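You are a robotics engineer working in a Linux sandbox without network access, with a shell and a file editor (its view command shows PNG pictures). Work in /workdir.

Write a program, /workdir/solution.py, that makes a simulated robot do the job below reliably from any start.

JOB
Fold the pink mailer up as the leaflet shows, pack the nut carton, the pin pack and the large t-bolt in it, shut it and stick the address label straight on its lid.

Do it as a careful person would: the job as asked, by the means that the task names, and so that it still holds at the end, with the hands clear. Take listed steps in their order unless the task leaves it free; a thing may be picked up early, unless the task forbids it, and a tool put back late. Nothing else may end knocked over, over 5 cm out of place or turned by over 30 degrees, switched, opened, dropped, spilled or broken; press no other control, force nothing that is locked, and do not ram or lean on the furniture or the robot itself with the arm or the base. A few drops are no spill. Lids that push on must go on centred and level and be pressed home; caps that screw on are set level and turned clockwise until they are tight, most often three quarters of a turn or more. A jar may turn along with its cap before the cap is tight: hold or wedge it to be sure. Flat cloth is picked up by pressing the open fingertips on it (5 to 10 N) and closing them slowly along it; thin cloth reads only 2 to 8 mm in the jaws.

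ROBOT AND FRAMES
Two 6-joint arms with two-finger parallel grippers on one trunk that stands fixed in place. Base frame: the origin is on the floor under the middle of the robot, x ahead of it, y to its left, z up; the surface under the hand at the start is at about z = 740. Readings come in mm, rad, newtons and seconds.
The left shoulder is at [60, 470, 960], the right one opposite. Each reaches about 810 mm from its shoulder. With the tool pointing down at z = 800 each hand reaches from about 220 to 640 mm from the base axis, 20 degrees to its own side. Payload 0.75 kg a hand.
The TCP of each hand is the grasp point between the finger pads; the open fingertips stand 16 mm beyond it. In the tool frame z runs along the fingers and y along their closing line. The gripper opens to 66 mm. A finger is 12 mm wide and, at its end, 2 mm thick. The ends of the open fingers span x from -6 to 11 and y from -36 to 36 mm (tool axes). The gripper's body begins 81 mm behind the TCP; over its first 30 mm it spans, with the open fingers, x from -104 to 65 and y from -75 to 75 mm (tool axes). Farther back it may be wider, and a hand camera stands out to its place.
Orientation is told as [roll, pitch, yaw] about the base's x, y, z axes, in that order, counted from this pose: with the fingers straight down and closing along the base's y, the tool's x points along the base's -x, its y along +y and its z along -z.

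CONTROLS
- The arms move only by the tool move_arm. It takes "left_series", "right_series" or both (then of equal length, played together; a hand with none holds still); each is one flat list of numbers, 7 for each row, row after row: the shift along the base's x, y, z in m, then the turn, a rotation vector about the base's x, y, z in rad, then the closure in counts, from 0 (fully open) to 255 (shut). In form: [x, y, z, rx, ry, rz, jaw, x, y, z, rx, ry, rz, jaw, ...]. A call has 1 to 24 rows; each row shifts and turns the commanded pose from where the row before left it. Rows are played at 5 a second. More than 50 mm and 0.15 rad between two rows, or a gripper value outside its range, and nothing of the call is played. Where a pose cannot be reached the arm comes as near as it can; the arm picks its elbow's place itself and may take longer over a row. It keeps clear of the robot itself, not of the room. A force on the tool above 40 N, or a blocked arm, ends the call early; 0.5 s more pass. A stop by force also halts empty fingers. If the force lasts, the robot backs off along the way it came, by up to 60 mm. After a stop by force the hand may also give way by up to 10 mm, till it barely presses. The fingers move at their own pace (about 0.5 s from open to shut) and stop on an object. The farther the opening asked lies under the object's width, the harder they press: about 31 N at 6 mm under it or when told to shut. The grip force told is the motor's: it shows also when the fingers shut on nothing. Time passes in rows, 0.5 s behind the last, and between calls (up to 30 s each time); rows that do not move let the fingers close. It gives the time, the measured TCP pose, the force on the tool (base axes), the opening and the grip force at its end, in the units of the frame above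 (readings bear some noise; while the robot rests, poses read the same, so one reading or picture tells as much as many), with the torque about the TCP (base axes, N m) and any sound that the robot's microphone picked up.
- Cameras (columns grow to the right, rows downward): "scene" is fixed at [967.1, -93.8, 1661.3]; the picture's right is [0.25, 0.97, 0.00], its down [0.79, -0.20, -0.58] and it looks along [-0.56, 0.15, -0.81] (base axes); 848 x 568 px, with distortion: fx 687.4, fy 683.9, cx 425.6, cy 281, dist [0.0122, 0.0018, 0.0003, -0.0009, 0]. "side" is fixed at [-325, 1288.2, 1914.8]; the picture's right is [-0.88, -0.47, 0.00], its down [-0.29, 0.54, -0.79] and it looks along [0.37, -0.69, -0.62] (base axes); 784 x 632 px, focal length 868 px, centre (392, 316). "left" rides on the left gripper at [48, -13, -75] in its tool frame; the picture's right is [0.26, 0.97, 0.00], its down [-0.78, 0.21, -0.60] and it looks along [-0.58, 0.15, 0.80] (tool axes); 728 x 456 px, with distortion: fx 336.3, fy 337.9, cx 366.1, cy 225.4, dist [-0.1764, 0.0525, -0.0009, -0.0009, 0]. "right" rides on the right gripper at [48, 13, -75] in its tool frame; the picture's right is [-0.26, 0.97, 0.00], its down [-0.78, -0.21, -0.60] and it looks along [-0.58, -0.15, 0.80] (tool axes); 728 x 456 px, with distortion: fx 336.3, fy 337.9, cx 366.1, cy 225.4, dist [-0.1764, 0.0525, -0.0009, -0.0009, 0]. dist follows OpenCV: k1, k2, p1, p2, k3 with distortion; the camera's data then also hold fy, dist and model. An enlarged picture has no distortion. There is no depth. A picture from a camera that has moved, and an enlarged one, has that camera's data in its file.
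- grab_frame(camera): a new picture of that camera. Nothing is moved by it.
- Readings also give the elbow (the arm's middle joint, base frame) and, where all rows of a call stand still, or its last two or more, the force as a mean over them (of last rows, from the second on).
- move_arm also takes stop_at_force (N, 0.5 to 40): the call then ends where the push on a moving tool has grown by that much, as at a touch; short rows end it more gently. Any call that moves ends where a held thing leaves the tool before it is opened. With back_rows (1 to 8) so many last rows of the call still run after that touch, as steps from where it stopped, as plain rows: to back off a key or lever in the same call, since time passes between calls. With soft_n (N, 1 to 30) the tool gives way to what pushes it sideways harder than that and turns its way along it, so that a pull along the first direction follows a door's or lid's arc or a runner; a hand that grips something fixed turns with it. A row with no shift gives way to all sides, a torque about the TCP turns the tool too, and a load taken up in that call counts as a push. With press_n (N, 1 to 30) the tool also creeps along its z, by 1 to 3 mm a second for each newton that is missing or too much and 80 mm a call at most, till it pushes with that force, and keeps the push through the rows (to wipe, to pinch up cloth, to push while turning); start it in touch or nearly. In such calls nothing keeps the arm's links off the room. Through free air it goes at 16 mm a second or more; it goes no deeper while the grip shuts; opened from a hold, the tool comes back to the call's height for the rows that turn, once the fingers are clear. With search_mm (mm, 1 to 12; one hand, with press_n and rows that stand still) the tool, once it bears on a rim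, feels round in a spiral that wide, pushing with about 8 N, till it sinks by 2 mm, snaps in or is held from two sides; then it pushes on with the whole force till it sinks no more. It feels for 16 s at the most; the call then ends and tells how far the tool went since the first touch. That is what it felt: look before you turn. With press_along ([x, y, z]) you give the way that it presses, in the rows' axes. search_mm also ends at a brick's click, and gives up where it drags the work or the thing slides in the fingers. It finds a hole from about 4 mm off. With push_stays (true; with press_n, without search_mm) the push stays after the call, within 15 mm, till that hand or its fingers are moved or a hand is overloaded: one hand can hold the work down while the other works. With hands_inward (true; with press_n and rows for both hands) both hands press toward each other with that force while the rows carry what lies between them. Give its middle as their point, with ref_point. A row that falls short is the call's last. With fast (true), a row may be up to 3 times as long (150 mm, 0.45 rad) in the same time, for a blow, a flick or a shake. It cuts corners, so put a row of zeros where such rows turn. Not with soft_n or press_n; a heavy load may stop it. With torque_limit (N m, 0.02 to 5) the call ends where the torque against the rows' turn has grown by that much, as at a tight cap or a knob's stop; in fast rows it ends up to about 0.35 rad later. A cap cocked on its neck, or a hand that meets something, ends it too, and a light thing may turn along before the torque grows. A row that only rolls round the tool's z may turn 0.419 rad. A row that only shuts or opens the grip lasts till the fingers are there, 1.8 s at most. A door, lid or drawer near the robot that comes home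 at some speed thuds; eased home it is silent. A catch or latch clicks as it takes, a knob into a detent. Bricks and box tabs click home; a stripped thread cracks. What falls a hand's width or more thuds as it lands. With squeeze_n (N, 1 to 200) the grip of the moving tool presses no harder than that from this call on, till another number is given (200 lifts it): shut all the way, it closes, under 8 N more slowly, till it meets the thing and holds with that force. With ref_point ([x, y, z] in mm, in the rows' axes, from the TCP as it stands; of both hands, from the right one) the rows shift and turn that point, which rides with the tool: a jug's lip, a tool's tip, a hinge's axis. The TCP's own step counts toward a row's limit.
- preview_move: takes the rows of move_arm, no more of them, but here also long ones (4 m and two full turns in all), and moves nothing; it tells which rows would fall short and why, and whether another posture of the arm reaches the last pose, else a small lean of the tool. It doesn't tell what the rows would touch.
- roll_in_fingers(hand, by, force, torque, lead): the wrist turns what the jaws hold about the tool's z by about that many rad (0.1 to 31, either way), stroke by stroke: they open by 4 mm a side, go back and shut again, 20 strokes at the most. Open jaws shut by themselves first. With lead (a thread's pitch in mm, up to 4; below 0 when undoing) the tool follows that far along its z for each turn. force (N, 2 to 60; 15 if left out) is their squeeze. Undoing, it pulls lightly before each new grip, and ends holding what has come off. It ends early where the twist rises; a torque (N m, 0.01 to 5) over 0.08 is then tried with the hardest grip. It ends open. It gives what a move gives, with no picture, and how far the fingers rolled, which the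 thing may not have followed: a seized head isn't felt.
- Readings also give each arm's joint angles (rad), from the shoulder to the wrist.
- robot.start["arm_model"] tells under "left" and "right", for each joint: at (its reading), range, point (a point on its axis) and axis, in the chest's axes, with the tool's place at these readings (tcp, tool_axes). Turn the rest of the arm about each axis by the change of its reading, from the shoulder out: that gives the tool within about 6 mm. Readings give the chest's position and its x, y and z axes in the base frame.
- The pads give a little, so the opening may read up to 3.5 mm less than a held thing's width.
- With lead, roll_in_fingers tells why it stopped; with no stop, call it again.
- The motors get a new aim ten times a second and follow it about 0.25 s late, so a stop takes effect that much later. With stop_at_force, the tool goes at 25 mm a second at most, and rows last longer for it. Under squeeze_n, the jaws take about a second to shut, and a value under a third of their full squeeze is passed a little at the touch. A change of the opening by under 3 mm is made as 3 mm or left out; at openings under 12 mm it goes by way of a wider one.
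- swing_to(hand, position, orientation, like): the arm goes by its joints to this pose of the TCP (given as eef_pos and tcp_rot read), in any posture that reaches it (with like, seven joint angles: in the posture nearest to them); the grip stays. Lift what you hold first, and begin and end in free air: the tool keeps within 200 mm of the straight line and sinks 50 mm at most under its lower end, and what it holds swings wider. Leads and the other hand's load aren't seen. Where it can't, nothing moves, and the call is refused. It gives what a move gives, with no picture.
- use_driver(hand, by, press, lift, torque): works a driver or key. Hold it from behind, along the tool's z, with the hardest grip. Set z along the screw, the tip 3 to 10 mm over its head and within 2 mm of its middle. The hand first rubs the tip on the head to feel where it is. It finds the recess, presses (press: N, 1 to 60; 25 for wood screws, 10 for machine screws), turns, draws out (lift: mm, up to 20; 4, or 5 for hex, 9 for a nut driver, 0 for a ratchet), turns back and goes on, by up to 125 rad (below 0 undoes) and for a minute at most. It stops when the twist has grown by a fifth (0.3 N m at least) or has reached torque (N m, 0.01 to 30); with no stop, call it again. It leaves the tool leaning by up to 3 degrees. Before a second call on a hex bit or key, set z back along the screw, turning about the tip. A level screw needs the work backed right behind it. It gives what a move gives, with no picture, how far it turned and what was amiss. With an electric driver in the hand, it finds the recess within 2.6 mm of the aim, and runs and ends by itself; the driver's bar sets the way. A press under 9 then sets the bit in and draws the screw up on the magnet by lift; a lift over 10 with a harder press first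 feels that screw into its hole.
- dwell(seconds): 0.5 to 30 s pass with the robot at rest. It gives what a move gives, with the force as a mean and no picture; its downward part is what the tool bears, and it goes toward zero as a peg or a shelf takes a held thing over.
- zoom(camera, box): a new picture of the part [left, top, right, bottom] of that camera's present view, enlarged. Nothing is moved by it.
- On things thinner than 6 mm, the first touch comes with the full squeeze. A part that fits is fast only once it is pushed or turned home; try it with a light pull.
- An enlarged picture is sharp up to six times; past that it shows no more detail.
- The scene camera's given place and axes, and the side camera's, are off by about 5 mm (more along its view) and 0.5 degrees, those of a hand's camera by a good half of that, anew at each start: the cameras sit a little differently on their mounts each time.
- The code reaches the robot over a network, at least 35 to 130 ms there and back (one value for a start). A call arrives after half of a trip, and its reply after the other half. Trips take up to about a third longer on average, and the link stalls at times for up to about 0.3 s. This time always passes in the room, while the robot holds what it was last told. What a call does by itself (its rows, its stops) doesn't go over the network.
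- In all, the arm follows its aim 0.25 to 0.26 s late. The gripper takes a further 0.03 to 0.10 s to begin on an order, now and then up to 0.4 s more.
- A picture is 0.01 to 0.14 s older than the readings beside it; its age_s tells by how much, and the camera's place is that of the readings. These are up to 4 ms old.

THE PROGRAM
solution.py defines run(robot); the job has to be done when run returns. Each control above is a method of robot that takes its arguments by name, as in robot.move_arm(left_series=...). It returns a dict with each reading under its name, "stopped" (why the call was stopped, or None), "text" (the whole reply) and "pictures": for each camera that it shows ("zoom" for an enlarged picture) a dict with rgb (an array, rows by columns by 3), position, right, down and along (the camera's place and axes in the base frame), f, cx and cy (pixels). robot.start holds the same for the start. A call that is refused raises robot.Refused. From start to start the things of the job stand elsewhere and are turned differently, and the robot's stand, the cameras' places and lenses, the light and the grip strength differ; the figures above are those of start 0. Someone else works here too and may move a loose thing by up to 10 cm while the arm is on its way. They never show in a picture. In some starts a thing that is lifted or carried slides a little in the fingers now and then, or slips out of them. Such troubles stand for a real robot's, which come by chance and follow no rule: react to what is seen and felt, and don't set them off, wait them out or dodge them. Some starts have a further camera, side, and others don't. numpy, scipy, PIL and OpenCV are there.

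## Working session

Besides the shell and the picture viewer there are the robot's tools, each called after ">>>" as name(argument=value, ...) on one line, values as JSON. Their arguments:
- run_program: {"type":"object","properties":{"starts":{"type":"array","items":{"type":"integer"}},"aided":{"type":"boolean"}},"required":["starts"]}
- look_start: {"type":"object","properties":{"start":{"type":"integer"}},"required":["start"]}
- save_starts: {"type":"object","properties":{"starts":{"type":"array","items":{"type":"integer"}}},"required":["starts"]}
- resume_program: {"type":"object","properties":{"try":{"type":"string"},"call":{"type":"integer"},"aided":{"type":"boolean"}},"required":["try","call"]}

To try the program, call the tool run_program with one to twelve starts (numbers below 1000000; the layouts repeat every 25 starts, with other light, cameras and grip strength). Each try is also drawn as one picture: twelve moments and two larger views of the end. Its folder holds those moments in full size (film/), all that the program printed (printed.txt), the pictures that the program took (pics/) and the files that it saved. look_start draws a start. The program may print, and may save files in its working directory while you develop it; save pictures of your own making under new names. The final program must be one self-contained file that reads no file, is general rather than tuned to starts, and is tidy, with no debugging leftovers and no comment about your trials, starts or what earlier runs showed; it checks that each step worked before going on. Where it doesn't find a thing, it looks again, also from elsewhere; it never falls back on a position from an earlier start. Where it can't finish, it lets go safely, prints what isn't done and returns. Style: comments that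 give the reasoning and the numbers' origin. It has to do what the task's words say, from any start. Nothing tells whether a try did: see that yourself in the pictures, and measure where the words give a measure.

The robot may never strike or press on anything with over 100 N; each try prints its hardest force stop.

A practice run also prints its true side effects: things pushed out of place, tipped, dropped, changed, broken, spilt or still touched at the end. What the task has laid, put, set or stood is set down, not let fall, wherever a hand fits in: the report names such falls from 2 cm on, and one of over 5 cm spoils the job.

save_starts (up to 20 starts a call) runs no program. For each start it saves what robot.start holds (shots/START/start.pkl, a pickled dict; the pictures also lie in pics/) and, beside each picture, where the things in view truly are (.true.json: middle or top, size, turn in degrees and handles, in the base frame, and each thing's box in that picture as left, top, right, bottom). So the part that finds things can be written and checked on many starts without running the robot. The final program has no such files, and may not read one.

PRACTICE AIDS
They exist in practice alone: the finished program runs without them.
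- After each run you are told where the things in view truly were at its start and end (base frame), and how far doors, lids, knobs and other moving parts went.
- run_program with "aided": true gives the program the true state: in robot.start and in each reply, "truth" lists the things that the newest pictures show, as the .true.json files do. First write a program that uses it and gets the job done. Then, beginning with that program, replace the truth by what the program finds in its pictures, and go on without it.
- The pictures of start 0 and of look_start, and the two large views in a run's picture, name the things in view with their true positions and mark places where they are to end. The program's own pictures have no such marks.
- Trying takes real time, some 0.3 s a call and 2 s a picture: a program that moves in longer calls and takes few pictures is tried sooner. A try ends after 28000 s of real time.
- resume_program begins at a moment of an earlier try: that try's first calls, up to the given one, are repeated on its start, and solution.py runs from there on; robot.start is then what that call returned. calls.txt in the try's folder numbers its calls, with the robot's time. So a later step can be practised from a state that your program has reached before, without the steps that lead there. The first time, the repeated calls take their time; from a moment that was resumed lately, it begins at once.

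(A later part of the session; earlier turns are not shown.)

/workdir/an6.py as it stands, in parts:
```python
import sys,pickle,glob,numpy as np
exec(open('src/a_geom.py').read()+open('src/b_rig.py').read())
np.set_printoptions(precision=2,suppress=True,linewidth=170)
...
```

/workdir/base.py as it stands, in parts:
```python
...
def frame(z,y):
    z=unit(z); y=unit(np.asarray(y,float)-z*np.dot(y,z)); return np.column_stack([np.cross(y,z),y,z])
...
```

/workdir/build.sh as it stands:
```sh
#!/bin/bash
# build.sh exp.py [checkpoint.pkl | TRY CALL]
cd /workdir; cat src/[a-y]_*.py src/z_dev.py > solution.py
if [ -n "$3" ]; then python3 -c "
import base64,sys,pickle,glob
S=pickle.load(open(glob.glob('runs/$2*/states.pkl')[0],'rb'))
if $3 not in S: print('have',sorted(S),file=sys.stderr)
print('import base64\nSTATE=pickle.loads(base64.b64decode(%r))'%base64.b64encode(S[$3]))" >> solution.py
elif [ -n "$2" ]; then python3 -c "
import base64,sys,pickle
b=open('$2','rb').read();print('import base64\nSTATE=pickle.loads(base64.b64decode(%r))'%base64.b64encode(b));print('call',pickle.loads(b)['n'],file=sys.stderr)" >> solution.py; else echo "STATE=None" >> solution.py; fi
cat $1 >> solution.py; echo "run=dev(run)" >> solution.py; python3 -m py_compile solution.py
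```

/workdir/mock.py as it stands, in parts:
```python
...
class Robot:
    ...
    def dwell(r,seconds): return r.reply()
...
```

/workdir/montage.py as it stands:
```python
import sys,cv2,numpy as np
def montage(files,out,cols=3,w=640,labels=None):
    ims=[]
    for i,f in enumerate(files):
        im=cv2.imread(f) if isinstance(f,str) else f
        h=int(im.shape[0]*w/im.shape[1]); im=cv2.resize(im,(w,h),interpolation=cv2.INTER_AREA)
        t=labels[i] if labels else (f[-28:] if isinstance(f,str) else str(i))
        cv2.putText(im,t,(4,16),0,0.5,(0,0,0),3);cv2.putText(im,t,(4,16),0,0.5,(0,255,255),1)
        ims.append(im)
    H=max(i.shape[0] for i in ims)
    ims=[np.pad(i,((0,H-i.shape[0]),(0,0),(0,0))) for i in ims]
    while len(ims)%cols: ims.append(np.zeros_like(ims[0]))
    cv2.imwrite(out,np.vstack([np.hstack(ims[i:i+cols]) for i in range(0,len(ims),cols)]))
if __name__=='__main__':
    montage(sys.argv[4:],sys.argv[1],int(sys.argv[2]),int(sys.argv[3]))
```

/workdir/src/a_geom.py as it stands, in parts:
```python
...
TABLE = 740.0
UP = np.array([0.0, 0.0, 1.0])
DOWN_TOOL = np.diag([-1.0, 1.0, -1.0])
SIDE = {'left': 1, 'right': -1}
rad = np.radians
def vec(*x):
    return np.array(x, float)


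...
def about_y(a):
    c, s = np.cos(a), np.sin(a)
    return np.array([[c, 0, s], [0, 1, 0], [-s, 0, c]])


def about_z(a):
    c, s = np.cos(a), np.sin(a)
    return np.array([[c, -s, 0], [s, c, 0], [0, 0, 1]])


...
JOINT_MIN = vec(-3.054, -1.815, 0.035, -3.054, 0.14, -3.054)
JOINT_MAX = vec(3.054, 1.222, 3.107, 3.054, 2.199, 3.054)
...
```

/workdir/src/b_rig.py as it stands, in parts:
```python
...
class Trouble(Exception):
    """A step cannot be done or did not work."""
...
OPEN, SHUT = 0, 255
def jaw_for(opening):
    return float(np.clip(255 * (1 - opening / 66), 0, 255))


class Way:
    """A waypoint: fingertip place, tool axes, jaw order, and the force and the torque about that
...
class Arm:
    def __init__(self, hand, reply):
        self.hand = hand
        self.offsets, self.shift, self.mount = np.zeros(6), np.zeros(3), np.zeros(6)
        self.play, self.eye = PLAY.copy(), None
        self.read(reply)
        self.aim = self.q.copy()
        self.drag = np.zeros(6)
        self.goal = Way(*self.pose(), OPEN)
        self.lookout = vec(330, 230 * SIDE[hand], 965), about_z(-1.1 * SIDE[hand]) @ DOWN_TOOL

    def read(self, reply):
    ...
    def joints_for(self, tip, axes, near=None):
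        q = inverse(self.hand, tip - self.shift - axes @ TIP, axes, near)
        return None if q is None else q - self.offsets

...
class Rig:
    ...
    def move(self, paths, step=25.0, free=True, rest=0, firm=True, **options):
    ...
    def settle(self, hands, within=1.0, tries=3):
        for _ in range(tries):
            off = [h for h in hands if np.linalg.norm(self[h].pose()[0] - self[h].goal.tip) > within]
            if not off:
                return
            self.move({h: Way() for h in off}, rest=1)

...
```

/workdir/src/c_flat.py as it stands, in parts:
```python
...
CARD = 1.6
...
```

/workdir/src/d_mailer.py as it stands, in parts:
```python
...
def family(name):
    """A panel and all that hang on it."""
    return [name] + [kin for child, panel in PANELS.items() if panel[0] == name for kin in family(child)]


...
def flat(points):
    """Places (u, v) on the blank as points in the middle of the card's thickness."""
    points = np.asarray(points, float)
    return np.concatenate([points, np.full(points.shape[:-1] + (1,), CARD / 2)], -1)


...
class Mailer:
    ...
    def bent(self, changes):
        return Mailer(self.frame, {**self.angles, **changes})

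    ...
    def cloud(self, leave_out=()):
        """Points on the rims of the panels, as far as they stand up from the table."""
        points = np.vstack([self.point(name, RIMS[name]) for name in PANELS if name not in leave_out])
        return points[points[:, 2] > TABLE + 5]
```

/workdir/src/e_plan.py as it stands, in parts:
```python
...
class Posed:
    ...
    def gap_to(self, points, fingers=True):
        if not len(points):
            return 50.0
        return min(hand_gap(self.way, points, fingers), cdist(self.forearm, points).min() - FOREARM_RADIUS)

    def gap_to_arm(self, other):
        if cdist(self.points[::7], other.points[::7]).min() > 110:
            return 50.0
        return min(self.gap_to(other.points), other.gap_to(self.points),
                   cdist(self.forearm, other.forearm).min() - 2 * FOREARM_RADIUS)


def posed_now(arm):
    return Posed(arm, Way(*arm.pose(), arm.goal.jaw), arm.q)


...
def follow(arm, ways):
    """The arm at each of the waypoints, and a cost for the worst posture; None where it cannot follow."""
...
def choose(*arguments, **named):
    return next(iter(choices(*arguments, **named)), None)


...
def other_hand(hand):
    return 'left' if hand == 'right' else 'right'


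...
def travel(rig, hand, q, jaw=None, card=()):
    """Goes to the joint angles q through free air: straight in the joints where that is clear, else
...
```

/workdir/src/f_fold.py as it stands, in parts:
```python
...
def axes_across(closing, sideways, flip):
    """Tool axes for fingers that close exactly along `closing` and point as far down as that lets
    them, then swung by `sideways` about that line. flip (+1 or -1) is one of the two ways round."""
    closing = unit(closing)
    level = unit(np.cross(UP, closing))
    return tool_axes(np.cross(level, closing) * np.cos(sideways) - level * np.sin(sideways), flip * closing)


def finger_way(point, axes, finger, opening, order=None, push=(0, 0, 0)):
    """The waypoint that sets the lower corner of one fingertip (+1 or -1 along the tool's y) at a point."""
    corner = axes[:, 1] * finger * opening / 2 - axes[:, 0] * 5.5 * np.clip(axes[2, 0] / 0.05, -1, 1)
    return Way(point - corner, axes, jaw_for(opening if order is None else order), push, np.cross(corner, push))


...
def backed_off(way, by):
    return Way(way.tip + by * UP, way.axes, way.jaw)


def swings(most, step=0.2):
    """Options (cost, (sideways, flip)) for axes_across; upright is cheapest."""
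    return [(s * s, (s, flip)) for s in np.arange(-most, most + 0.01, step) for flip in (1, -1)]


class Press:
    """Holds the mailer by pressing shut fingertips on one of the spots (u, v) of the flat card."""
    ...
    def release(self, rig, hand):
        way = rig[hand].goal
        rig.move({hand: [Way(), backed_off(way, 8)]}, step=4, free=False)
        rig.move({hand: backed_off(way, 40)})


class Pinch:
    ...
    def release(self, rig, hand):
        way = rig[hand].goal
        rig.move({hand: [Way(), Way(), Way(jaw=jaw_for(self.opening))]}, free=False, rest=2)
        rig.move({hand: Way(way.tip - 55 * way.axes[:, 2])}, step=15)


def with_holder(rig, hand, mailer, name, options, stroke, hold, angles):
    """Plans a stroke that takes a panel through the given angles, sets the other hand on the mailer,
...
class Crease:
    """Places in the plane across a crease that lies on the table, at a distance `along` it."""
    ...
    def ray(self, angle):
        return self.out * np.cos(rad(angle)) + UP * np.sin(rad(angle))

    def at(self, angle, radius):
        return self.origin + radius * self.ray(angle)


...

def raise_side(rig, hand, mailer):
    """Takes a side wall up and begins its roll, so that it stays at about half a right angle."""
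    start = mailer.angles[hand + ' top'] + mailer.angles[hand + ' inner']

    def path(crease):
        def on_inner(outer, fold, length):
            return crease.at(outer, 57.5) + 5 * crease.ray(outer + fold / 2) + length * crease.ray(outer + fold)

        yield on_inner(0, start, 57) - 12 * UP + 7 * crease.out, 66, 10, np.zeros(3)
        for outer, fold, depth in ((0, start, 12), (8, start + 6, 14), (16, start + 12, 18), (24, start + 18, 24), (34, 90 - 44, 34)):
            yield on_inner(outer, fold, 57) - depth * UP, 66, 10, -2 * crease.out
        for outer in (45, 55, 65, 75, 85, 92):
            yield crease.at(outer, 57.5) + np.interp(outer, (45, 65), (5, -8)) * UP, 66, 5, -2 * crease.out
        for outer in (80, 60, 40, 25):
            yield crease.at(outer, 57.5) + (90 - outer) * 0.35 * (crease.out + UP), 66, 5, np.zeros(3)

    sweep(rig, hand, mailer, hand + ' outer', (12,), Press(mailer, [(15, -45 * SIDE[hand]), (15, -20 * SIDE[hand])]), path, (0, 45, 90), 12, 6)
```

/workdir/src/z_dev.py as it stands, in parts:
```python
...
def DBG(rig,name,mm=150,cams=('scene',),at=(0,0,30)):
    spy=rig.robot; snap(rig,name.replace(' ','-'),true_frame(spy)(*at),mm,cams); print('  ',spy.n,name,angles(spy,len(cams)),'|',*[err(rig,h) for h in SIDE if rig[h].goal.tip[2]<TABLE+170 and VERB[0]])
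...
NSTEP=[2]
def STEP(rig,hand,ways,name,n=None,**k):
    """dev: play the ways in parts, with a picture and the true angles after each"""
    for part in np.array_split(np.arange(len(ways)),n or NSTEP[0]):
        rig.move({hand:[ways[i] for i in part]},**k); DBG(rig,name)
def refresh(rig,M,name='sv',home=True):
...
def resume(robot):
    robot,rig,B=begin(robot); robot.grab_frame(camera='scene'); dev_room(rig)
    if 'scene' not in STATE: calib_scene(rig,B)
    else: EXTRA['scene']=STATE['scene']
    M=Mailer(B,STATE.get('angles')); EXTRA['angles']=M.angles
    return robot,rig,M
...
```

```bash
cd /workdir; head -30 runs/029_start0/printed.txt | cut -c1-220; d=runs/029_start0; python3 montage.py v/a.png 3 600 $(ls $d/h_*.jpg | sed -n '1,2p') $(ls $d/s_*sv.jpg | tail -1) $(ls $d/h_*.jpg | tail -2) $(ls $d/s_158*.jpg)
```

```text
   survey [359.2   2.8] -3.10 hits 410 | box [361.0, 2.0, 741.0] yaw -3 tilt 0 | 
== call 37 t 35.0 {}
plan lift left inner left (0, (np.float64(1.1102230246251565e-16), 1)) 0.02
   closed l dP [1.5 1.  0.1] dR 0.3 F [ 4.4 -2.2 19.4] op 63.0 8.8
   47 lift left inner box [361.0, 4.0, 741.0] yaw -3 tilt 0 | Linner=43 | l dP [2.6 2.  0.8] dR 0.3 F [-4.9  7.1 22.9] op 56.5
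   survey [359.1   2.6] -3.25 hits 362 | box [361.0, 2.0, 741.0] yaw -3 tilt 0 | Linner=18
== call 55 t 60.4 {'left inner': 20}
plan lift right inner right (0, (np.float64(-0.6), -1)) 2.29
   closed r dP [-0.1 -0.6 -1.3] dR 0.4 F [-0.3 -0.5 14. ] op 61.4 8.5
   64 lift right inner box [360.0, 2.0, 741.0] yaw -3 tilt 0 | Rinner=42 Rtop=2 | r dP [-0.6 -1.8 -0.8] dR 0.5 F [-1.5 -4.1 21.9] op 57.8
   survey [358.6   2.1] -3.19 hits 315 | box [360.0, 2.0, 741.0] yaw -3 tilt 0 | Linner=18 Rinner=17
== call 72 t 87.2 {'right inner': 20}
plan lift front left (-40, (np.float64(1.1102230246251565e-16), -1)) 0.01
   closed l dP [-1.2  1.1  0.6] dR 0.5 F [-3.6  5.8 27.6] op 58.9 11.7
   81 lift front box [360.0, 2.0, 741.0] yaw -3 tilt 0 | Linner=18 | l dP [ 3.9  0.2 -2. ] dR 0.5 F [-1.   2.8 20.2] op 45.4
   survey [358.    2.4] -3.33 hits 310 | box [360.0, 2.0, 741.0] yaw -3 tilt 0 | Linner=18 Rinner=17
== call 89 t 110.0 {'front': 10}
plan lift front left (-40, (np.float64(1.1102230246251565e-16), -1)) 0.01
   closed l dP [0.2 0.7 1.3] dR 0.4 F [-5.   7.5 28.7] op 60.9 11.7
   98 lift front box [360.0, 2.0, 741.0] yaw -3 tilt 0 | F=29 Linner=18 | l dP [-3.   0.7  1.3] dR 1.0 F [-5.8  7.7 26.1] op 54.8
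   survey [358.9   2.3] -3.32 hits 220 | box [361.0, 2.0, 741.0] yaw -3 tilt 0 | Linner=18 Rinner=17
== call 106 t 132.7 {'front': 10}
plan front ([-55.0, 0.0, 1.0], 0.19) ([22.0, -50.0, 0.55, 0.9, 3.93], 0.53)
   115 front box [362.0, 2.0, 741.0] yaw -4 tilt 0 | F=141 LFear=-6 RFear=-6 | l dP [-3.  -2.2 -2. ] dR 0.7 F [-7.6  6.8  6.1] op 23.6 r dP [ 1.5 -0.2 -0.6] dR 0.5 F [-1.2 -3.9 23.1] op 0.0
   survey [359.5   1.5] -4.27 hits 207 | box [361.0, 1.0, 741.0] yaw -4 tilt 0 | Linner=18 Rinner=17
== call 128 t 182.8 {'front': 85}
plan left front ear ([0.15, 1.0], 0.16) ([-98.0, -45.0, -0.8, 1.0], 3.54)
   136 left front ear box [364.0, -3.0, 741.0] yaw -6 tilt 0 | F=79 LFear=172 Linner=18 Rinner=17 | l dP [ 1.8  3.5 -5.7] dR 1.8 F [ 5.1 -7.   0.2] op 5.1 r dP [ 0.5 -1.7 -1. ] dR 0.6 F [ 1.3  1.6 13. ] op 1.5
   survey [361.2  -1.8] -6.08 hits 215 | box [363.0, -2.0, 741.0] yaw -6 tilt 0 | LFear=96 Linner=18 Rinner=17
== call 148 t 223.5 {'left front ear': 92}
```

View /workdir/v/a.png

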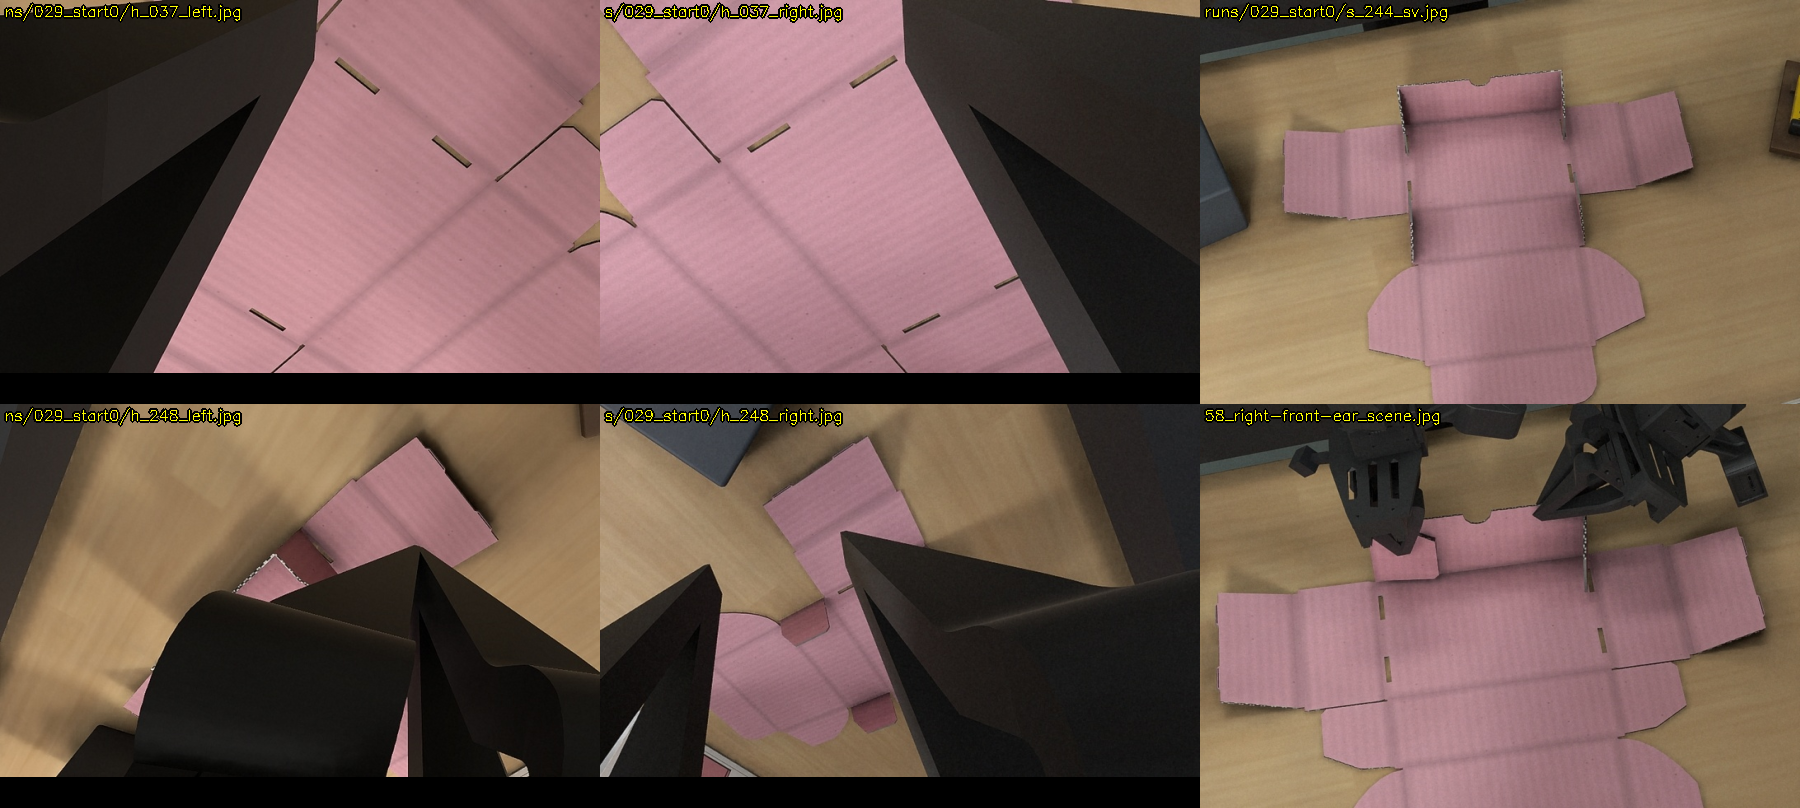

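```bash
cd /workdir
python3 - <<'E'
s=open('src/f_fold.py').read()
s=s[:s.index("def raise_side(")]+'''def raise_back(rig, hand, mailer):
    """Takes the back wall up by its ear, which turns between the fingertips, and keeps hold of it."""
    s, name = SIDE[hand], hand + ' back ear'
    angles = np.linspace(mailer.angles['back'], 89, 12)

    def ways(option):
        (start, end), flip = option
        return [Way(mailer.bent({'back': a, name: 90}).point(name, flat((53.5 + 41, s * (83.7 + 14)))),
                    axes_across(mailer.frame.way(0, 1, 0), lean, flip), SHUT)
                for a, lean in zip(angles, np.linspace(start, end, len(angles)))]

    def stroke(option):
        way = ways(option)
        return [Way(way[0].tip - 60 * way[0].axes[:, 2], way[0].axes, jaw_for(30)), *way[::3], way[-1]]

    options = [(abs(start), ((start, 0.5), flip)) for start in (0, 0.2, 0.4) for flip in (1, -1)]
    hold = Press(mailer, [(-10, -110 * s), (-10, -30 * s)])
    way = ways(with_holder(rig, hand, mailer, 'back', options, stroke, hold, (0, 45, 90)))
    rig.move({hand: Way(way[0].tip, jaw=jaw_for(30))}, step=12, squeeze_n=8)
    rig.settle([hand], 1.5, 2)
    rig.move({hand: [Way(jaw=SHUT)] * 6}, free=False)
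    STEP(rig, hand, way[1:], 'back', step=8, free=False)
    rig.move({hand: [Way()] * 4 + [Way(push=-8 * UP)]}, free=False, rest=1, squeeze_n=30)
    hold.release(rig, other_hand(hand))


def roll_side(rig, hand, mailer):
    """Stands a side up and rolls its inner wall in over the ears. The other hand holds the mailer."""
    crease, start = Crease(mailer, hand + ' outer'), mailer.angles[hand + ' top'] + mailer.angles[hand + ' inner']

    def on_inner(outer, fold, length):
        return (crease.at(outer, 57.5) + 5 * crease.ray(outer + fold / 2) + length * crease.ray(outer + fold)
                + CARD / 2 * crease.ray(outer + fold - 90))

    def ways(option):
        sideways, flip = option

        def way(finger, point, opening, lean, order=None, push=(0, 0, 0)):
            return finger_way(point, axes_across(crease.ray(-lean), sideways, flip), finger * flip, opening, order, push)

        lift = [way(1, on_inner(0, start, 57) - min(12, 57 * np.sin(rad(start)) - 3) * UP + 7 * crease.out, 66, 10)]
        lift += [way(1, on_inner(32 * t, start + (50 - start) * t, 57) - 13 * UP, 66, 10, push=-(3 - 2 * t) * crease.out)
                 for t in np.linspace(0, 1, 9)]
        grip = [way(1, on_inner(32, 50, 44), opening, 8) for opening in (44, 22, CARD)] + [Way(jaw=SHUT)] * 4
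        stand = [way(1, on_inner(a, np.interp(a, (32, 90), (50, 3)), 43), CARD, np.interp(a, (32, 90), (8, 0)), 0)
                 for a in np.linspace(38, 90, 8)]
        leave = [way(1, on_inner(90, 3, 43) + 12 * crease.out, 24, 0), way(1, on_inner(70, 8, 43) + 5 * UP, 40, 8),
                 way(1, on_inner(52, 8, 55) + 5 * crease.out, 50, 16), way(1, on_inner(52, 8, 57) + 40 * UP + 25 * crease.out, 50, 22),
                 way(-1, on_inner(52, 8, 57) + 25 * UP + 22 * crease.out, 50, 22), way(-1, on_inner(52, 8, 45) + 22 * crease.out, 50, 22)]
        roll = [way(-1, on_inner(*at), 50, 22) for at in ((60, 12, 45), (75, 20, 45), (88, 35, 44), (90, 55, 42), (90, 75, 40))]
        for fold in np.linspace(90, 178, 9):
            point, lean = on_inner(90, fold, 38), np.interp(fold, (90, 170), (22, 2))
            roll.append(way(-1, point, ((crease.origin - point) @ crease.out + CARD / 2) / np.cos(rad(lean)), lean))
        return lift, grip, stand, leave, roll

    def stroke(option):
        lift, _, stand, leave, roll = ways(option)
        return [backed_off(lift[0], 60), lift[0], lift[-1], stand[-1], leave[-1], *roll[3::2]]

    card = mailer.cloud(family(hand + ' outer') + [hand + ' front ear', hand + ' back ear'])
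    plan = choose(rig, hand, swings(0.6, 0.1), stroke, card, [posed_now(rig[other_hand(hand)])], limit=12)
    if not plan:
        raise Trouble(f'the {hand} hand cannot get at its side wall')
    print('plan side', plan.option, plan.cost)
    lift, grip, stand, leave, roll = ways(plan.option)
    travel(rig, hand, plan.poses[0].q, OPEN, mailer.cloud())
    rig.move({hand: lift[0]}, step=12, squeeze_n=10)
    rig.settle([hand], 1.5, 2)
    STEP(rig, hand, lift[1:] + grip, 'lift', step=12, free=False)
    STEP(rig, hand, stand, 'stand', n=1, step=12, free=False)
    rig.robot.dwell(seconds=6)
    STEP(rig, hand, leave, 'leave', n=1, step=20, free=False, squeeze_n=40)
    STEP(rig, hand, roll, 'roll', n=5, step=10, free=False)
    STEP(rig, hand, [Way(jaw=SHUT)] * 6, 'shut', n=1, free=False)
'''
open('src/f_fold.py','w').write(s)
s=open('src/b_rig.py').read()
s=s.replace("        self.lookout = vec(330, 230 * SIDE[hand], 965), about_z(-1.1 * SIDE[hand]) @ DOWN_TOOL\n","        self.lookout = vec(330, 235 * SIDE[hand], 950), about_z(-1.4 * SIDE[hand]) @ about_y(-0.42) @ DOWN_TOOL\n")
open('src/b_rig.py','w').write(s)
E
cat > e20.py <<'E'
NSTEP[0]=2
def run(robot):
    robot,rig,M=resume(robot); mock=robot.start.get('mock')
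    for h in SIDE: rig.move({h:Way(jaw=OPEN)},rest=2)
    M=refresh(rig,M)
    raise_back(rig,'right',M); M=M.bent({'back':89}); EXTRA['angles']=M.angles; DBG(rig,'held'); print('== call',robot.n)
    roll_side(rig,'left',M)
E
./build.sh e20.py 029 248; python3 mock.py | cut -c1-150
```

```text
plan back ([0.0, 0.5, -1.0], 0.05) ([-10.0, 110.0, 0.15, 0.0, 3.14], 0.36)
   263 back box [361.0, 2.0, 741.0] yaw -3 tilt 0 |  | l dP [-16.6  23.2 -33.9] dR 5.5 F [0. 0. 0.] op 0.0 r dP [-0.6  2.9  8.4] dR 0.8 F [0. 0. 0.] o
   264 back box [361.0, 2.0, 741.0] yaw -3 tilt 0 |  | l dP [-16.6  23.2 -33.9] dR 5.5 F [0. 0. 0.] op 0.0 r dP [-0.9  2.7  8.2] dR 0.9 F [0. 0. 0.] o
   267 held box [361.0, 2.0, 741.0] yaw -3 tilt 0 |  | l dP [ 2.4 -1.3  5.6] dR 0.5 F [0. 0. 0.] op 0.0 r dP [ -1.1  -1.9 -10.8] dR 1.2 F [0. 0. 0.] o
== call 267
last call 267Traceback (most recent call last):
  File "/workdir/mock.py", line 29, in <module>
    t=time.time();G['run'](Robot());print('cpu',round(time.time()-t,1))
                  ~~~~~~~~^^^^^^^^^
  File "/workdir/solution.py", line 1135, in run
    try: f(robot)
         ~^^^^^^^
  File "/workdir/solution.py", line 1217, in run
    roll_side(rig,'left',M)
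    ~~~~~~~~~^^^^^^^^^^^^^^
  File "/workdir/solution.py", line 1059, in roll_side
    raise Trouble(f'the {hand} hand cannot get at its side wall')
<run_path>.Trouble: the left hand cannot get at its side wall
```

```bash
cd /workdir; cat >> src/z_dev.py <<'E'
_choices=choices
def choices(rig,hand,options,stroke,card=(),others=(),count=1,limit=6.0):
    r=_choices(rig,hand,options,stroke,card,others,count,limit)
    if (not r and len(options)<40 and WHY[0]) or WHY[0]>1:
        for c,o in options[:40]:
            W=stroke(o); f=follow(rig[hand],W)
            if f is None: print('  why',hand,np.round(np.hstack(o),2).tolist(),'no reach',[(lambda q:None if q is None else int(np.argmax((q<JOINT_MIN+.08)|(q>JOINT_MAX-.08))) if ((q<JOINT_MIN+.08)|(q>JOINT_MAX-.08)).any() else '.')(rig[hand].joints_for(w.tip,w.axes)) for w in W]); continue
            P=f[0]; I=lambda x:np.array(x).astype(int)
            print('  why',hand,np.round(np.hstack(o),2).tolist(),'post %.1f'%f[1],'table',int(min(p.points[36:,2].min() for p in P)-TABLE),'room',I([p.gap_to(rig.room) for p in P]).min(),'card',I([p.gap_to(card) for p in P]),'arm',I([min([p.gap_to_arm(x) for x in others] or [50]) for p in P]))
    return r
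WHY=[1]
E
./build.sh e20.py 029 248; python3 mock.py 2>&1| grep why | cut -c1-190
```

```text
  why left [-0.6, 1.0] no reach ['.', '.', '.', '.', '.', '.', '.', '.', '.', '.', 1]
  why left [-0.6, -1.0] no reach ['.', '.', '.', '.', 5, '.', '.', '.', '.', '.', '.']
  why left [-0.5, 1.0] post 0.0 table 46 room 50 card [  1 -10  -8 -10  28 -10 -12 -13 -21 -27 -26] arm [50 50 50 50 50 50 45 31 23 18 20]
  why left [-0.5, -1.0] no reach ['.', '.', '.', '.', 5, '.', '.', '.', '.', '.', '.']
  why left [-0.4, 1.0] post 0.0 table 60 room 50 card [  5  -4  -2  -6  30  -2  -5 -13 -22 -28 -31] arm [50 50 50 50 50 50 44 29 22 18 20]
  why left [-0.4, -1.0] no reach ['.', '.', '.', '.', 5, '.', '.', '.', '.', '.', '.']
  why left [-0.3, 1.0] post 0.0 table 74 room 50 card [ 11   3   5  -4  31   5  -3 -12 -17 -19 -21] arm [50 50 50 50 50 50 43 28 22 18 19]
  why left [-0.3, -1.0] no reach ['.', '.', '.', '.', 5, '.', '.', '.', '.', '.', '.']
  why left [-0.2, 1.0] post 0.0 table 79 room 50 card [ 18  12  14  -6  33   6  -8 -12 -10 -12 -13] arm [50 50 50 50 50 50 42 28 21 18 19]
  why left [-0.2, -1.0] no reach ['.', '.', '.', '.', 5, '.', '.', '.', '.', '.', '.']
  why left [-0.1, 1.0] post 0.0 table 82 room 50 card [ 25  21  22  -4  35  14  -4 -15 -18 -18 -15] arm [50 50 50 50 50 50 42 28 21 18 19]
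  why left [-0.1, -1.0] no reach ['.', '.', '.', '.', 5, '.', '.', '.', '.', '.', '.']
  why left [-0.0, 1.0] post 0.0 table 85 room 50 card [ 26  24  26   0  38  16   0 -11 -18 -22 -19] arm [50 50 50 50 50 50 42 28 21 18 19]
  why left [-0.0, -1.0] no reach ['.', '.', '.', '.', 5, '.', '.', '.', '.', '.', '.']
  why left [0.1, 1.0] post 0.0 table 83 room 50 card [ 28  26  27   2  40  19   6  -4 -14 -21 -22] arm [50 50 50 50 50 50 43 28 21 17 19]
  why left [0.1, -1.0] no reach ['.', '.', '.', '.', 5, '.', '.', '.', '.', '.', '.']
  why left [0.2, 1.0] post 0.3 table 80 room 50 card [ 35  32  35   9  42  21  13   0  -7 -14 -17] arm [50 50 50 50 50 50 44 29 21 17 19]
  why left [0.2, -1.0] no reach ['.', '.', '.', '.', 5, '.', '.', '.', '.', '.', '.']
  why left [0.3, 1.0] post 1.4 table 72 room 50 card [ 42  40  41  17  45  26  17   6  -4 -11 -13] arm [50 50 50 50 50 50 45 30 20 18 19]
  why left [0.3, -1.0] no reach ['.', '.', '.', '.', 5, '.', '.', '.', '.', '.', '.']
  why left [0.4, 1.0] no reach ['.', 4, '.', '.', 4, '.', 4, '.', '.', '.', '.']
  why left [0.4, -1.0] no reach ['.', 4, '.', '.', 4, '.', 4, '.', '.', '.', '.']
  why left [0.5, 1.0] no reach ['.', 4, '.', '.', 4, 4, 4, '.', '.', '.', '.']
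  why left [0.5, -1.0] no reach ['.', 4, '.', '.', 4, 4, 4, '.', '.', '.', '.']
  why left [0.6, 1.0] no reach ['.', '.', '.', '.', 4, 4, 4, '.', '.', '.', '.']
  why left [0.6, -1.0] no reach ['.', '.', '.', '.', 4, '.', '.', '.', '.', '.', '.']
```

```bash
cd /workdir; python3 - <<'E'
s=open('src/f_fold.py').read()
s=s.replace('''    crease, start = Crease(mailer, hand + ' outer'), mailer.angles[hand + ' top'] + mailer.angles[hand + ' inner']
''','''    crease = Crease(mailer, hand + ' outer', 18 * SIDE[hand])
    start = mailer.angles[hand + ' top'] + mailer.angles[hand + ' inner']
''')
i=s.index("        leave = [way(1, on_inner(90, 3, 43)"); j=s.index("        for fold in np.linspace(90, 178, 9):")
s=s[:i]+'''        leave = [way(1, on_inner(90, 3, 43) + 12 * crease.out, 24, 0), way(1, on_inner(70, 8, 43) + 5 * UP, 40, 4),
                 way(1, on_inner(52, 8, 55) + 5 * crease.out, 40, 8), way(1, on_inner(52, 8, 57) + 32 * UP + 15 * crease.out, 40, 10),
                 way(-1, on_inner(52, 8, 57) + 25 * UP + 22 * crease.out, 40, 10), way(-1, on_inner(52, 8, 45) + 25 * crease.out, 40, 10)]
        roll = [way(-1, on_inner(*at), 50, lean) for *at, lean in
                ((60, 12, 45, 12), (75, 20, 45, 15), (88, 35, 44, 18), (90, 55, 42, 20), (90, 75, 40, 20))]
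'''+s[j:].replace("(22, 2))","(20, 2))")
s=s.replace("swings(0.6, 0.1), stroke, card","swings(0.4, 0.1), stroke, card")
open('src/f_fold.py','w').write(s)
E
echo "WHY[0]=2" > t2.py; cat e20.py >> t2.py; ./build.sh t2.py 029 248; python3 mock.py 2>&1| grep -E "why left|plan" | tail -20| cut -c1-190
```

```text
plan back ([0.0, 0.5, -1.0], 0.05) ([-10.0, 110.0, 0.15, 0.0, 3.14], 0.36)
  why left [-0.4, 1.0] post 0.0 table 60 room 50 card [ 20  10  12 -11  26   0  -9 -10 -14 -20 -21] arm [50 50 50 47 50 49 35 24 19 17 19]
  why left [-0.4, -1.0] post 0.1 table 64 room 50 card [ 20  13   1  -9  26 -10  -8 -10 -14 -19 -21] arm [50 50 50 47 50 49 35 24 19 17 19]
  why left [-0.3, 1.0] post 0.0 table 74 room 50 card [ 27  20  20  -9  32   5 -15 -17 -14 -15 -14] arm [50 50 50 48 50 50 35 24 19 17 19]
  why left [-0.3, -1.0] post 0.1 table 72 room 50 card [ 27  20   5  -8  32  -8  -8  -8  -8 -11 -14] arm [50 50 50 48 50 50 35 24 19 17 19]
  why left [-0.2, 1.0] post 0.0 table 79 room 50 card [ 34  27  27  -6  39   8 -10 -21 -17 -14 -14] arm [50 50 50 50 50 50 36 24 19 17 19]
  why left [-0.2, -1.0] post 0.1 table 80 room 50 card [34 27 10 -2 39 -1 -4 -3 -3 -4 -3] arm [50 50 50 50 50 50 36 24 19 17 19]
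  why left [-0.1, 1.0] post 0.0 table 82 room 50 card [ 41  36  33  -5  46  11  -4 -16 -18 -16 -14] arm [50 50 50 50 50 50 37 24 19 17 19]
  why left [-0.1, -1.0] post 0.1 table 83 room 50 card [41 36 18  5 46  7  4  5  4  4  4] arm [50 50 50 50 50 50 37 24 19 17 19]
  why left [-0.0, 1.0] post 0.0 table 85 room 50 card [ 43  41  35   0  48  13   1 -10 -18 -22 -19] arm [50 50 50 50 50 50 39 25 20 17 19]
  why left [-0.0, -1.0] post 0.1 table 85 room 50 card [43 40 25 10 48 12  9  9  9  9  9] arm [50 50 50 50 50 50 39 25 20 17 19]
  why left [0.1, 1.0] post 0.0 table 83 room 50 card [ 45  43  36   4  49  16   6  -3 -12 -19 -22] arm [50 50 50 50 50 50 41 26 20 17 19]
  why left [0.1, -1.0] post 0.1 table 82 room 50 card [45 43 33 14 49 16 13 13 13 13 13] arm [50 50 50 50 50 50 41 26 20 17 19]
  why left [0.2, 1.0] post 0.5 table 80 room 50 card [ 50  44  40  13  50  20  11   1  -7 -13 -13] arm [50 50 50 50 50 50 43 29 20 17 19]
  why left [0.2, -1.0] post 0.8 table 79 room 50 card [50 44 40 24 50 25 22 23 20 17 16] arm [50 50 50 50 50 50 44 29 20 17 19]
  why left [0.3, 1.0] post 1.7 table 72 room 50 card [50 42 44 23 50 25 15  5 -1 -6 -8] arm [50 50 50 50 50 50 45 31 21 17 19]
  why left [0.3, -1.0] post 2.0 table 74 room 43 card [50 42 47 34 50 35 27 21 16 12 10] arm [50 50 50 50 50 50 45 31 21 17 19]
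  why left [0.4, 1.0] no reach ['.', 4, '.', '.', '.', '.', '.', '.', '.', '.', '.']
  why left [0.4, -1.0] no reach ['.', 4, '.', '.', '.', '.', 4, '.', '.', '.', '.']
plan side (np.float64(-1.1102230246251565e-16), -1) 0.7768533028903946
```

```bash
cd /workdir; ./build.sh e20.py 029 248
```

```text
(no output)
```

>>> resume_program(try="029_start0", call=248, aided=true)

```text
start 0: the program ran to its end; ended at 469 s after 54 calls; force stops 0; side effects: parcel right back ear is still touched; parcel left side is still touched; parcel left inner is still touched; picture: runs/030_start0/film.png
truly, at the start (base frame, mm): pink mailer middle [361.0, 2.0, 741.0], turned -93.0 degrees; nut carton middle [427.0, 401.0, 760.0], turned 60.0 degrees; pink mailer inside top [365.0, 2.0, 742.0], turned -93.0 degrees; pin pack middle [395.0, 338.0, 761.0], turned 60.0 degrees; large t-bolt middle [462.0, 461.0, 760.0], turned 60.0 degrees; address label middle [299.0, -318.0, 815.0], turned -76.0 degrees; pink mailer front wall middle [279.0, 7.0, 741.0], turned to 0.0 degrees (shut 90.0, open 0.0); pink mailer right outer wall middle [355.0, -112.0, 741.0], turned to -0.0 degrees (shut 90.0, open 0.0); pink mailer back wall middle [444.0, -2.0, 741.0], turned to -0.0 degrees (shut 90.0, open 0.0); pink mailer right front ear middle [275.0, -100.0, 741.0], turned to -0.0 degrees (shut 90.0, open 0.0); pink mailer right wall top middle [353.0, -144.0, 741.0], turned to 0.0 degrees (shut 90.0, open 0.0); pink mailer right back ear middle [436.0, -108.0, 741.0], turned to 0.0 degrees (shut 90.0, open 0.0); pink mailer right inner wall middle [352.0, -174.0, 741.0], turned to 0.0 degrees (shut 90.0, open 0.0); pink mailer left outer wall middle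 [367.0, 117.0, 741.0], turned to -0.0 degrees (shut 90.0, open 0.0); pink mailer left front ear middle [286.0, 113.0, 741.0], turned to -0.0 degrees (shut 90.0, open 0.0); pink mailer left back ear middle [447.0, 105.0, 741.0], turned to 0.0 degrees (shut 90.0, open 0.0)
truly, at the end (base frame, mm): pink mailer middle [316.0, 12.0, 742.0], turned -98.0 degrees; nut carton middle [427.0, 401.0, 760.0], turned 60.0 degrees; pink mailer inside top [320.0, 12.0, 743.0], turned -98.0 degrees; pin pack middle [395.0, 338.0, 761.0], turned 60.0 degrees; large t-bolt middle [462.0, 461.0, 760.0], turned 60.0 degrees; address label middle [299.0, -318.0, 815.0], turned -76.0 degrees; pink mailer right back ear middle [372.0, -79.0, 777.0], turned to 89.2 degrees (shut 90.0, open 0.0); pink mailer left inner wall middle [327.0, 93.0, 773.0], turned to 127.3 degrees (shut 90.0, open 0.0); pink mailer left outer wall middle [328.0, 97.0, 770.0], turned to 90.4 degrees (shut 90.0, open 0.0); pink mailer left wall top middle [328.0, 96.0, 801.0], turned to 52.1 degrees (shut 90.0, open 0.0); pink mailer left back ear middle [394.0, 86.0, 774.0], turned to 89.9 degrees (shut 90.0, open 0.0); pink mailer left front ear middle [294.0, 100.0, 771.0], turned to 89.9 degrees (shut 90.0, open 0.0); pink mailer right lid wing middle [454.0, -106.0, 795.0], turned to 0.4 degrees (shut 90.0, open 0.0); pink mailer right outer wall middle [301.0, -102.0, 745.0], turned to 0.4 degrees (shut 90.0, open 0.0); pink mailer back wall middle [395.0, 2.0, 756.0], turned to 27.2 degrees (shut 90.0, open 0.0); pink mailer right wall top middle [297.0, -133.0, 745.0], turned to 0.7 degrees (shut 90.0, open 0.0)
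truly, parts that move: pink mailer front wall turns from 90 (shut) to 0 (open) degrees: 0 at the start, 0 to 142.9 on the way, 83.3 at the end; pink mailer right outer wall turns from 90 (shut) to 0 (open) degrees: -0 at the start, -0.2 to 0.8 on the way, 0.4 at the end; pink mailer back wall turns from 90 (shut) to 0 (open) degrees: -0 at the start, -0.1 to 29.4 on the way, 27.2 at the end; pink mailer right front ear turns from 90 (shut) to 0 (open) degrees: -0 at the start, -10.1 to 172 on the way, 93.7 at the end; pink mailer right wall top turns from 90 (shut) to 0 (open) degrees: 0 at the start, 0 to 5.3 on the way, 0.7 at the end; pink mailer right back ear turns from 90 (shut) to 0 (open) degrees: 0 at the start, 0 to 172 on the way, 89.2 at the end; pink mailer right inner wall turns from 90 (shut) to 0 (open) degrees: 0 at the start, 0 to 42.9 on the way, 17.4 at the end; pink mailer left outer wall turns from 90 (shut) to 0 (open) degrees: -0 at the start, -0.1 to 93.2 on the way, 90.4 at the end
w -8 tilt 3 | B=24 LBear=94 LFear=95 Linner=18 RBear=90 | l dP [-0.2 -2.5  0.5] dR 0.4 F [-1.2  0.2 -3.9] op 0.0 r dP [-1.1 -1.5 -4.6] dR 0.6 F [-0.4 -0.2  2.2] op 0.9
== call 277
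plan side (np.float64(-1.1102230246251565e-16), -1) 0.6945273030672633
   283 lift box [321.0, 10.0, 744.0] yaw -8 tilt 3 | B=25 LBear=94 LFear=95 Linner=41 Louter=22 Ltop=11 RBear=90 | l dP [ 0.8 -3.7  2. ] dR 0.5 F [-3.1  4.2 -1.3] op 66.0 r dP [-1.6 -2.7 -6.1] dR 0.7 F [-0.3 -1.8  2. ] op 0.9
   285 lift box [319.0, 9.0, 743.0] yaw -7 tilt 2 | B=25 LBear=94 Linner=42 Louter=27 Ltop=12 RBear=91 RFear=93 | l dP [ 1.5 -1.   0.4] dR 0.4 F [ 5.1 -4.6 -0.1] op 1.0 r dP [-1.8 -3.  -7.1] dR 0.9 F [-0.3 -1.4  2.6] op 0.9
   287 stand box [320.0, 8.0, 743.0] yaw -8 tilt 1 | B=27 LBear=94 Linner=12 Louter=84 Ltop=-1 RBear=89 RFear=93 | l dP [8.  0.7 2.2] dR 0.5 F [-4.6  7.9  4. ] op 1.6 r dP [-1.  -4.  -7.1] dR 1.0 F [-0.4  0.2  0.6] op 0.9
   290 leave box [319.0, 8.0, 743.0] yaw -7 tilt 2 | B=25 Linner=21 RBear=91 RFear=93 Rinner=17 | l dP [ 0.3 -0.5  0.3] dR 0.3 F [ 1.4 -0.8  2.8] op 39.6 r dP [-2.2 -3.6 -8.4] dR 1.1 F [-1.2 -2.1  1.4] op 0.9
   292 roll box [319.0, 8.0, 743.0] yaw -7 tilt 2 | B=25 LBear=94 LFear=95 Linner=28 Louter=89 Ltop=4 RBear=91 | l dP [ 4.3 -1.3 -0.7] dR 0.3 F [-5.   6.7  0.7] op 49.6 r dP [-2.2 -3.6 -8.4] dR 1.1 F [-0.4 -1.2  1.2] op 0.9
   294 roll box [319.0, 8.0, 742.0] yaw -7 tilt 1 | B=26 LBear=94 LFear=115 Linner=76 Louter=93 Ltop=14 RBear=90 | l dP [ 4.  -1.2  0.9] dR 0.6 F [-3.4  4.6  2.9] op 44.5 r dP [-2.2 -3.6 -8.4] dR 1.1 F [-0.3 -1.   1. ] op 0.9
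   296 roll box [318.0, 8.0, 742.0] yaw -7 tilt 2 | B=25 LBear=94 LFear=92 Linner=118 Louter=88 Ltop=12 RBear=91 | l dP [ 2.4 -1.4  0.5] dR 0.5 F [-3.8  5.2  1.8] op 38.0 r dP [-2.2 -3.6 -8.4] dR 1.1 F [-0.6 -1.5  1.4] op 0.9
   298 roll box [318.0, 9.0, 742.0] yaw -7 tilt 1 | B=27 LBear=91 LFear=89 Linner=138 Louter=90 Ltop=15 RBear=89 | l dP [ 2.1 -4.   3.4] dR 0.9 F [-4.3  5.3  3.6] op 22.7 r dP [-2.9 -2.7 -8.4] dR 1.0 F [ 0.  -1.1  1.4] op 0.9
   300 roll box [317.0, 11.0, 742.0] yaw -8 tilt 1 | B=27 LBear=90 LFear=90 Linner=128 Louter=90 Ltop=49 RBear=89 | l dP [ 0.  -2.7  0.8] dR 0.7 F [ 0.6 -3.   2.9] op 7.8 r dP [-4.  -1.3 -8.4] dR 1.0 F [-0.7 -0.8  0.6] op 0.9
   302 shut box [316.0, 12.0, 742.0] yaw -8 tilt 1 | B=27 LBear=89 LFear=89 Linner=127 Louter=90 Ltop=52 RBear=89 | l dP [-0.2 -1.2  0.7] dR 0.6 F [-0.7 -1.8  3.4] op 5.0 r dP [-5.6  0.4 -8.4] dR 1.1 F [-0.9  0.2  1.6] op 0.9
last call 302
```

```bash
cd /workdir; head -12 runs/030_start0/printed.txt | cut -c1-220; d=runs/030_start0; python3 montage.py v/a.png 4 450 $d/h_*.jpg $(ls $d/s_*.jpg | grep -v sv)
```

```text
   survey [362.1   7.7] -7.62 hits 160 | box [364.0, 8.0, 741.0] yaw -8 tilt 0 | LFear=94 Linner=18 RBear=95 RFear=93 Rinner=17
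plan back ([0.0, 0.5, -1.0], 0.05) ([-10.0, 110.0, 0.15, 0.0, 3.14], 0.36)
   271 back box [358.0, 7.0, 751.0] yaw -10 tilt 7 | B=16 LBear=94 LFear=97 Linner=18 Louter=6 RBear=82 | l dP [-0.2 -1.4  0.6] dR 0.5 F [ 1.  -1.7 23.5] op 0.0 r dP [ 8.3 -4.   2.6] dR 0.4 F [ 9.9  7.8 -4. ] op 0.9
   273 back box [350.0, 6.0, 750.0] yaw -14 tilt 6 | B=29 LBear=94 LFear=95 Linner=18 Louter=5 RBear=82 | l dP [-2.  -2.9  0.6] dR 0.4 F [ 0.3  0.1 24.6] op 0.0 r dP [ 17.4 -11.1   6.5] dR 1.3 F [ 9.3  4.4 -3.3] op 0.9
   277 held box [322.0, 12.0, 744.0] yaw -8 tilt 3 | B=24 LBear=94 LFear=95 Linner=18 RBear=90 | l dP [-0.2 -2.5  0.5] dR 0.4 F [-1.2  0.2 -3.9] op 0.0 r dP [-1.1 -1.5 -4.6] dR 0.6 F [-0.4 -0.2  2.2] op 0.9
== call 277
plan side (np.float64(-1.1102230246251565e-16), -1) 0.6945273030672633
   283 lift box [321.0, 10.0, 744.0] yaw -8 tilt 3 | B=25 LBear=94 LFear=95 Linner=41 Louter=22 Ltop=11 RBear=90 | l dP [ 0.8 -3.7  2. ] dR 0.5 F [-3.1  4.2 -1.3] op 66.0 r dP [-1.6 -2.7 -6.1] dR 0.7 F [-0.3 -1.8  2. ] o
   285 lift box [319.0, 9.0, 743.0] yaw -7 tilt 2 | B=25 LBear=94 Linner=42 Louter=27 Ltop=12 RBear=91 RFear=93 | l dP [ 1.5 -1.   0.4] dR 0.4 F [ 5.1 -4.6 -0.1] op 1.0 r dP [-1.8 -3.  -7.1] dR 0.9 F [-0.3 -1.4  2.6] op 
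   287 stand box [320.0, 8.0, 743.0] yaw -8 tilt 1 | B=27 LBear=94 Linner=12 Louter=84 Ltop=-1 RBear=89 RFear=93 | l dP [8.  0.7 2.2] dR 0.5 F [-4.6  7.9  4. ] op 1.6 r dP [-1.  -4.  -7.1] dR 1.0 F [-0.4  0.2  0.6] op 0.
   290 leave box [319.0, 8.0, 743.0] yaw -7 tilt 2 | B=25 Linner=21 RBear=91 RFear=93 Rinner=17 | l dP [ 0.3 -0.5  0.3] dR 0.3 F [ 1.4 -0.8  2.8] op 39.6 r dP [-2.2 -3.6 -8.4] dR 1.1 F [-1.2 -2.1  1.4] op 0.9
   292 roll box [319.0, 8.0, 743.0] yaw -7 tilt 2 | B=25 LBear=94 LFear=95 Linner=28 Louter=89 Ltop=4 RBear=91 | l dP [ 4.3 -1.3 -0.7] dR 0.3 F [-5.   6.7  0.7] op 49.6 r dP [-2.2 -3.6 -8.4] dR 1.1 F [-0.4 -1.2  1.2] op 
```

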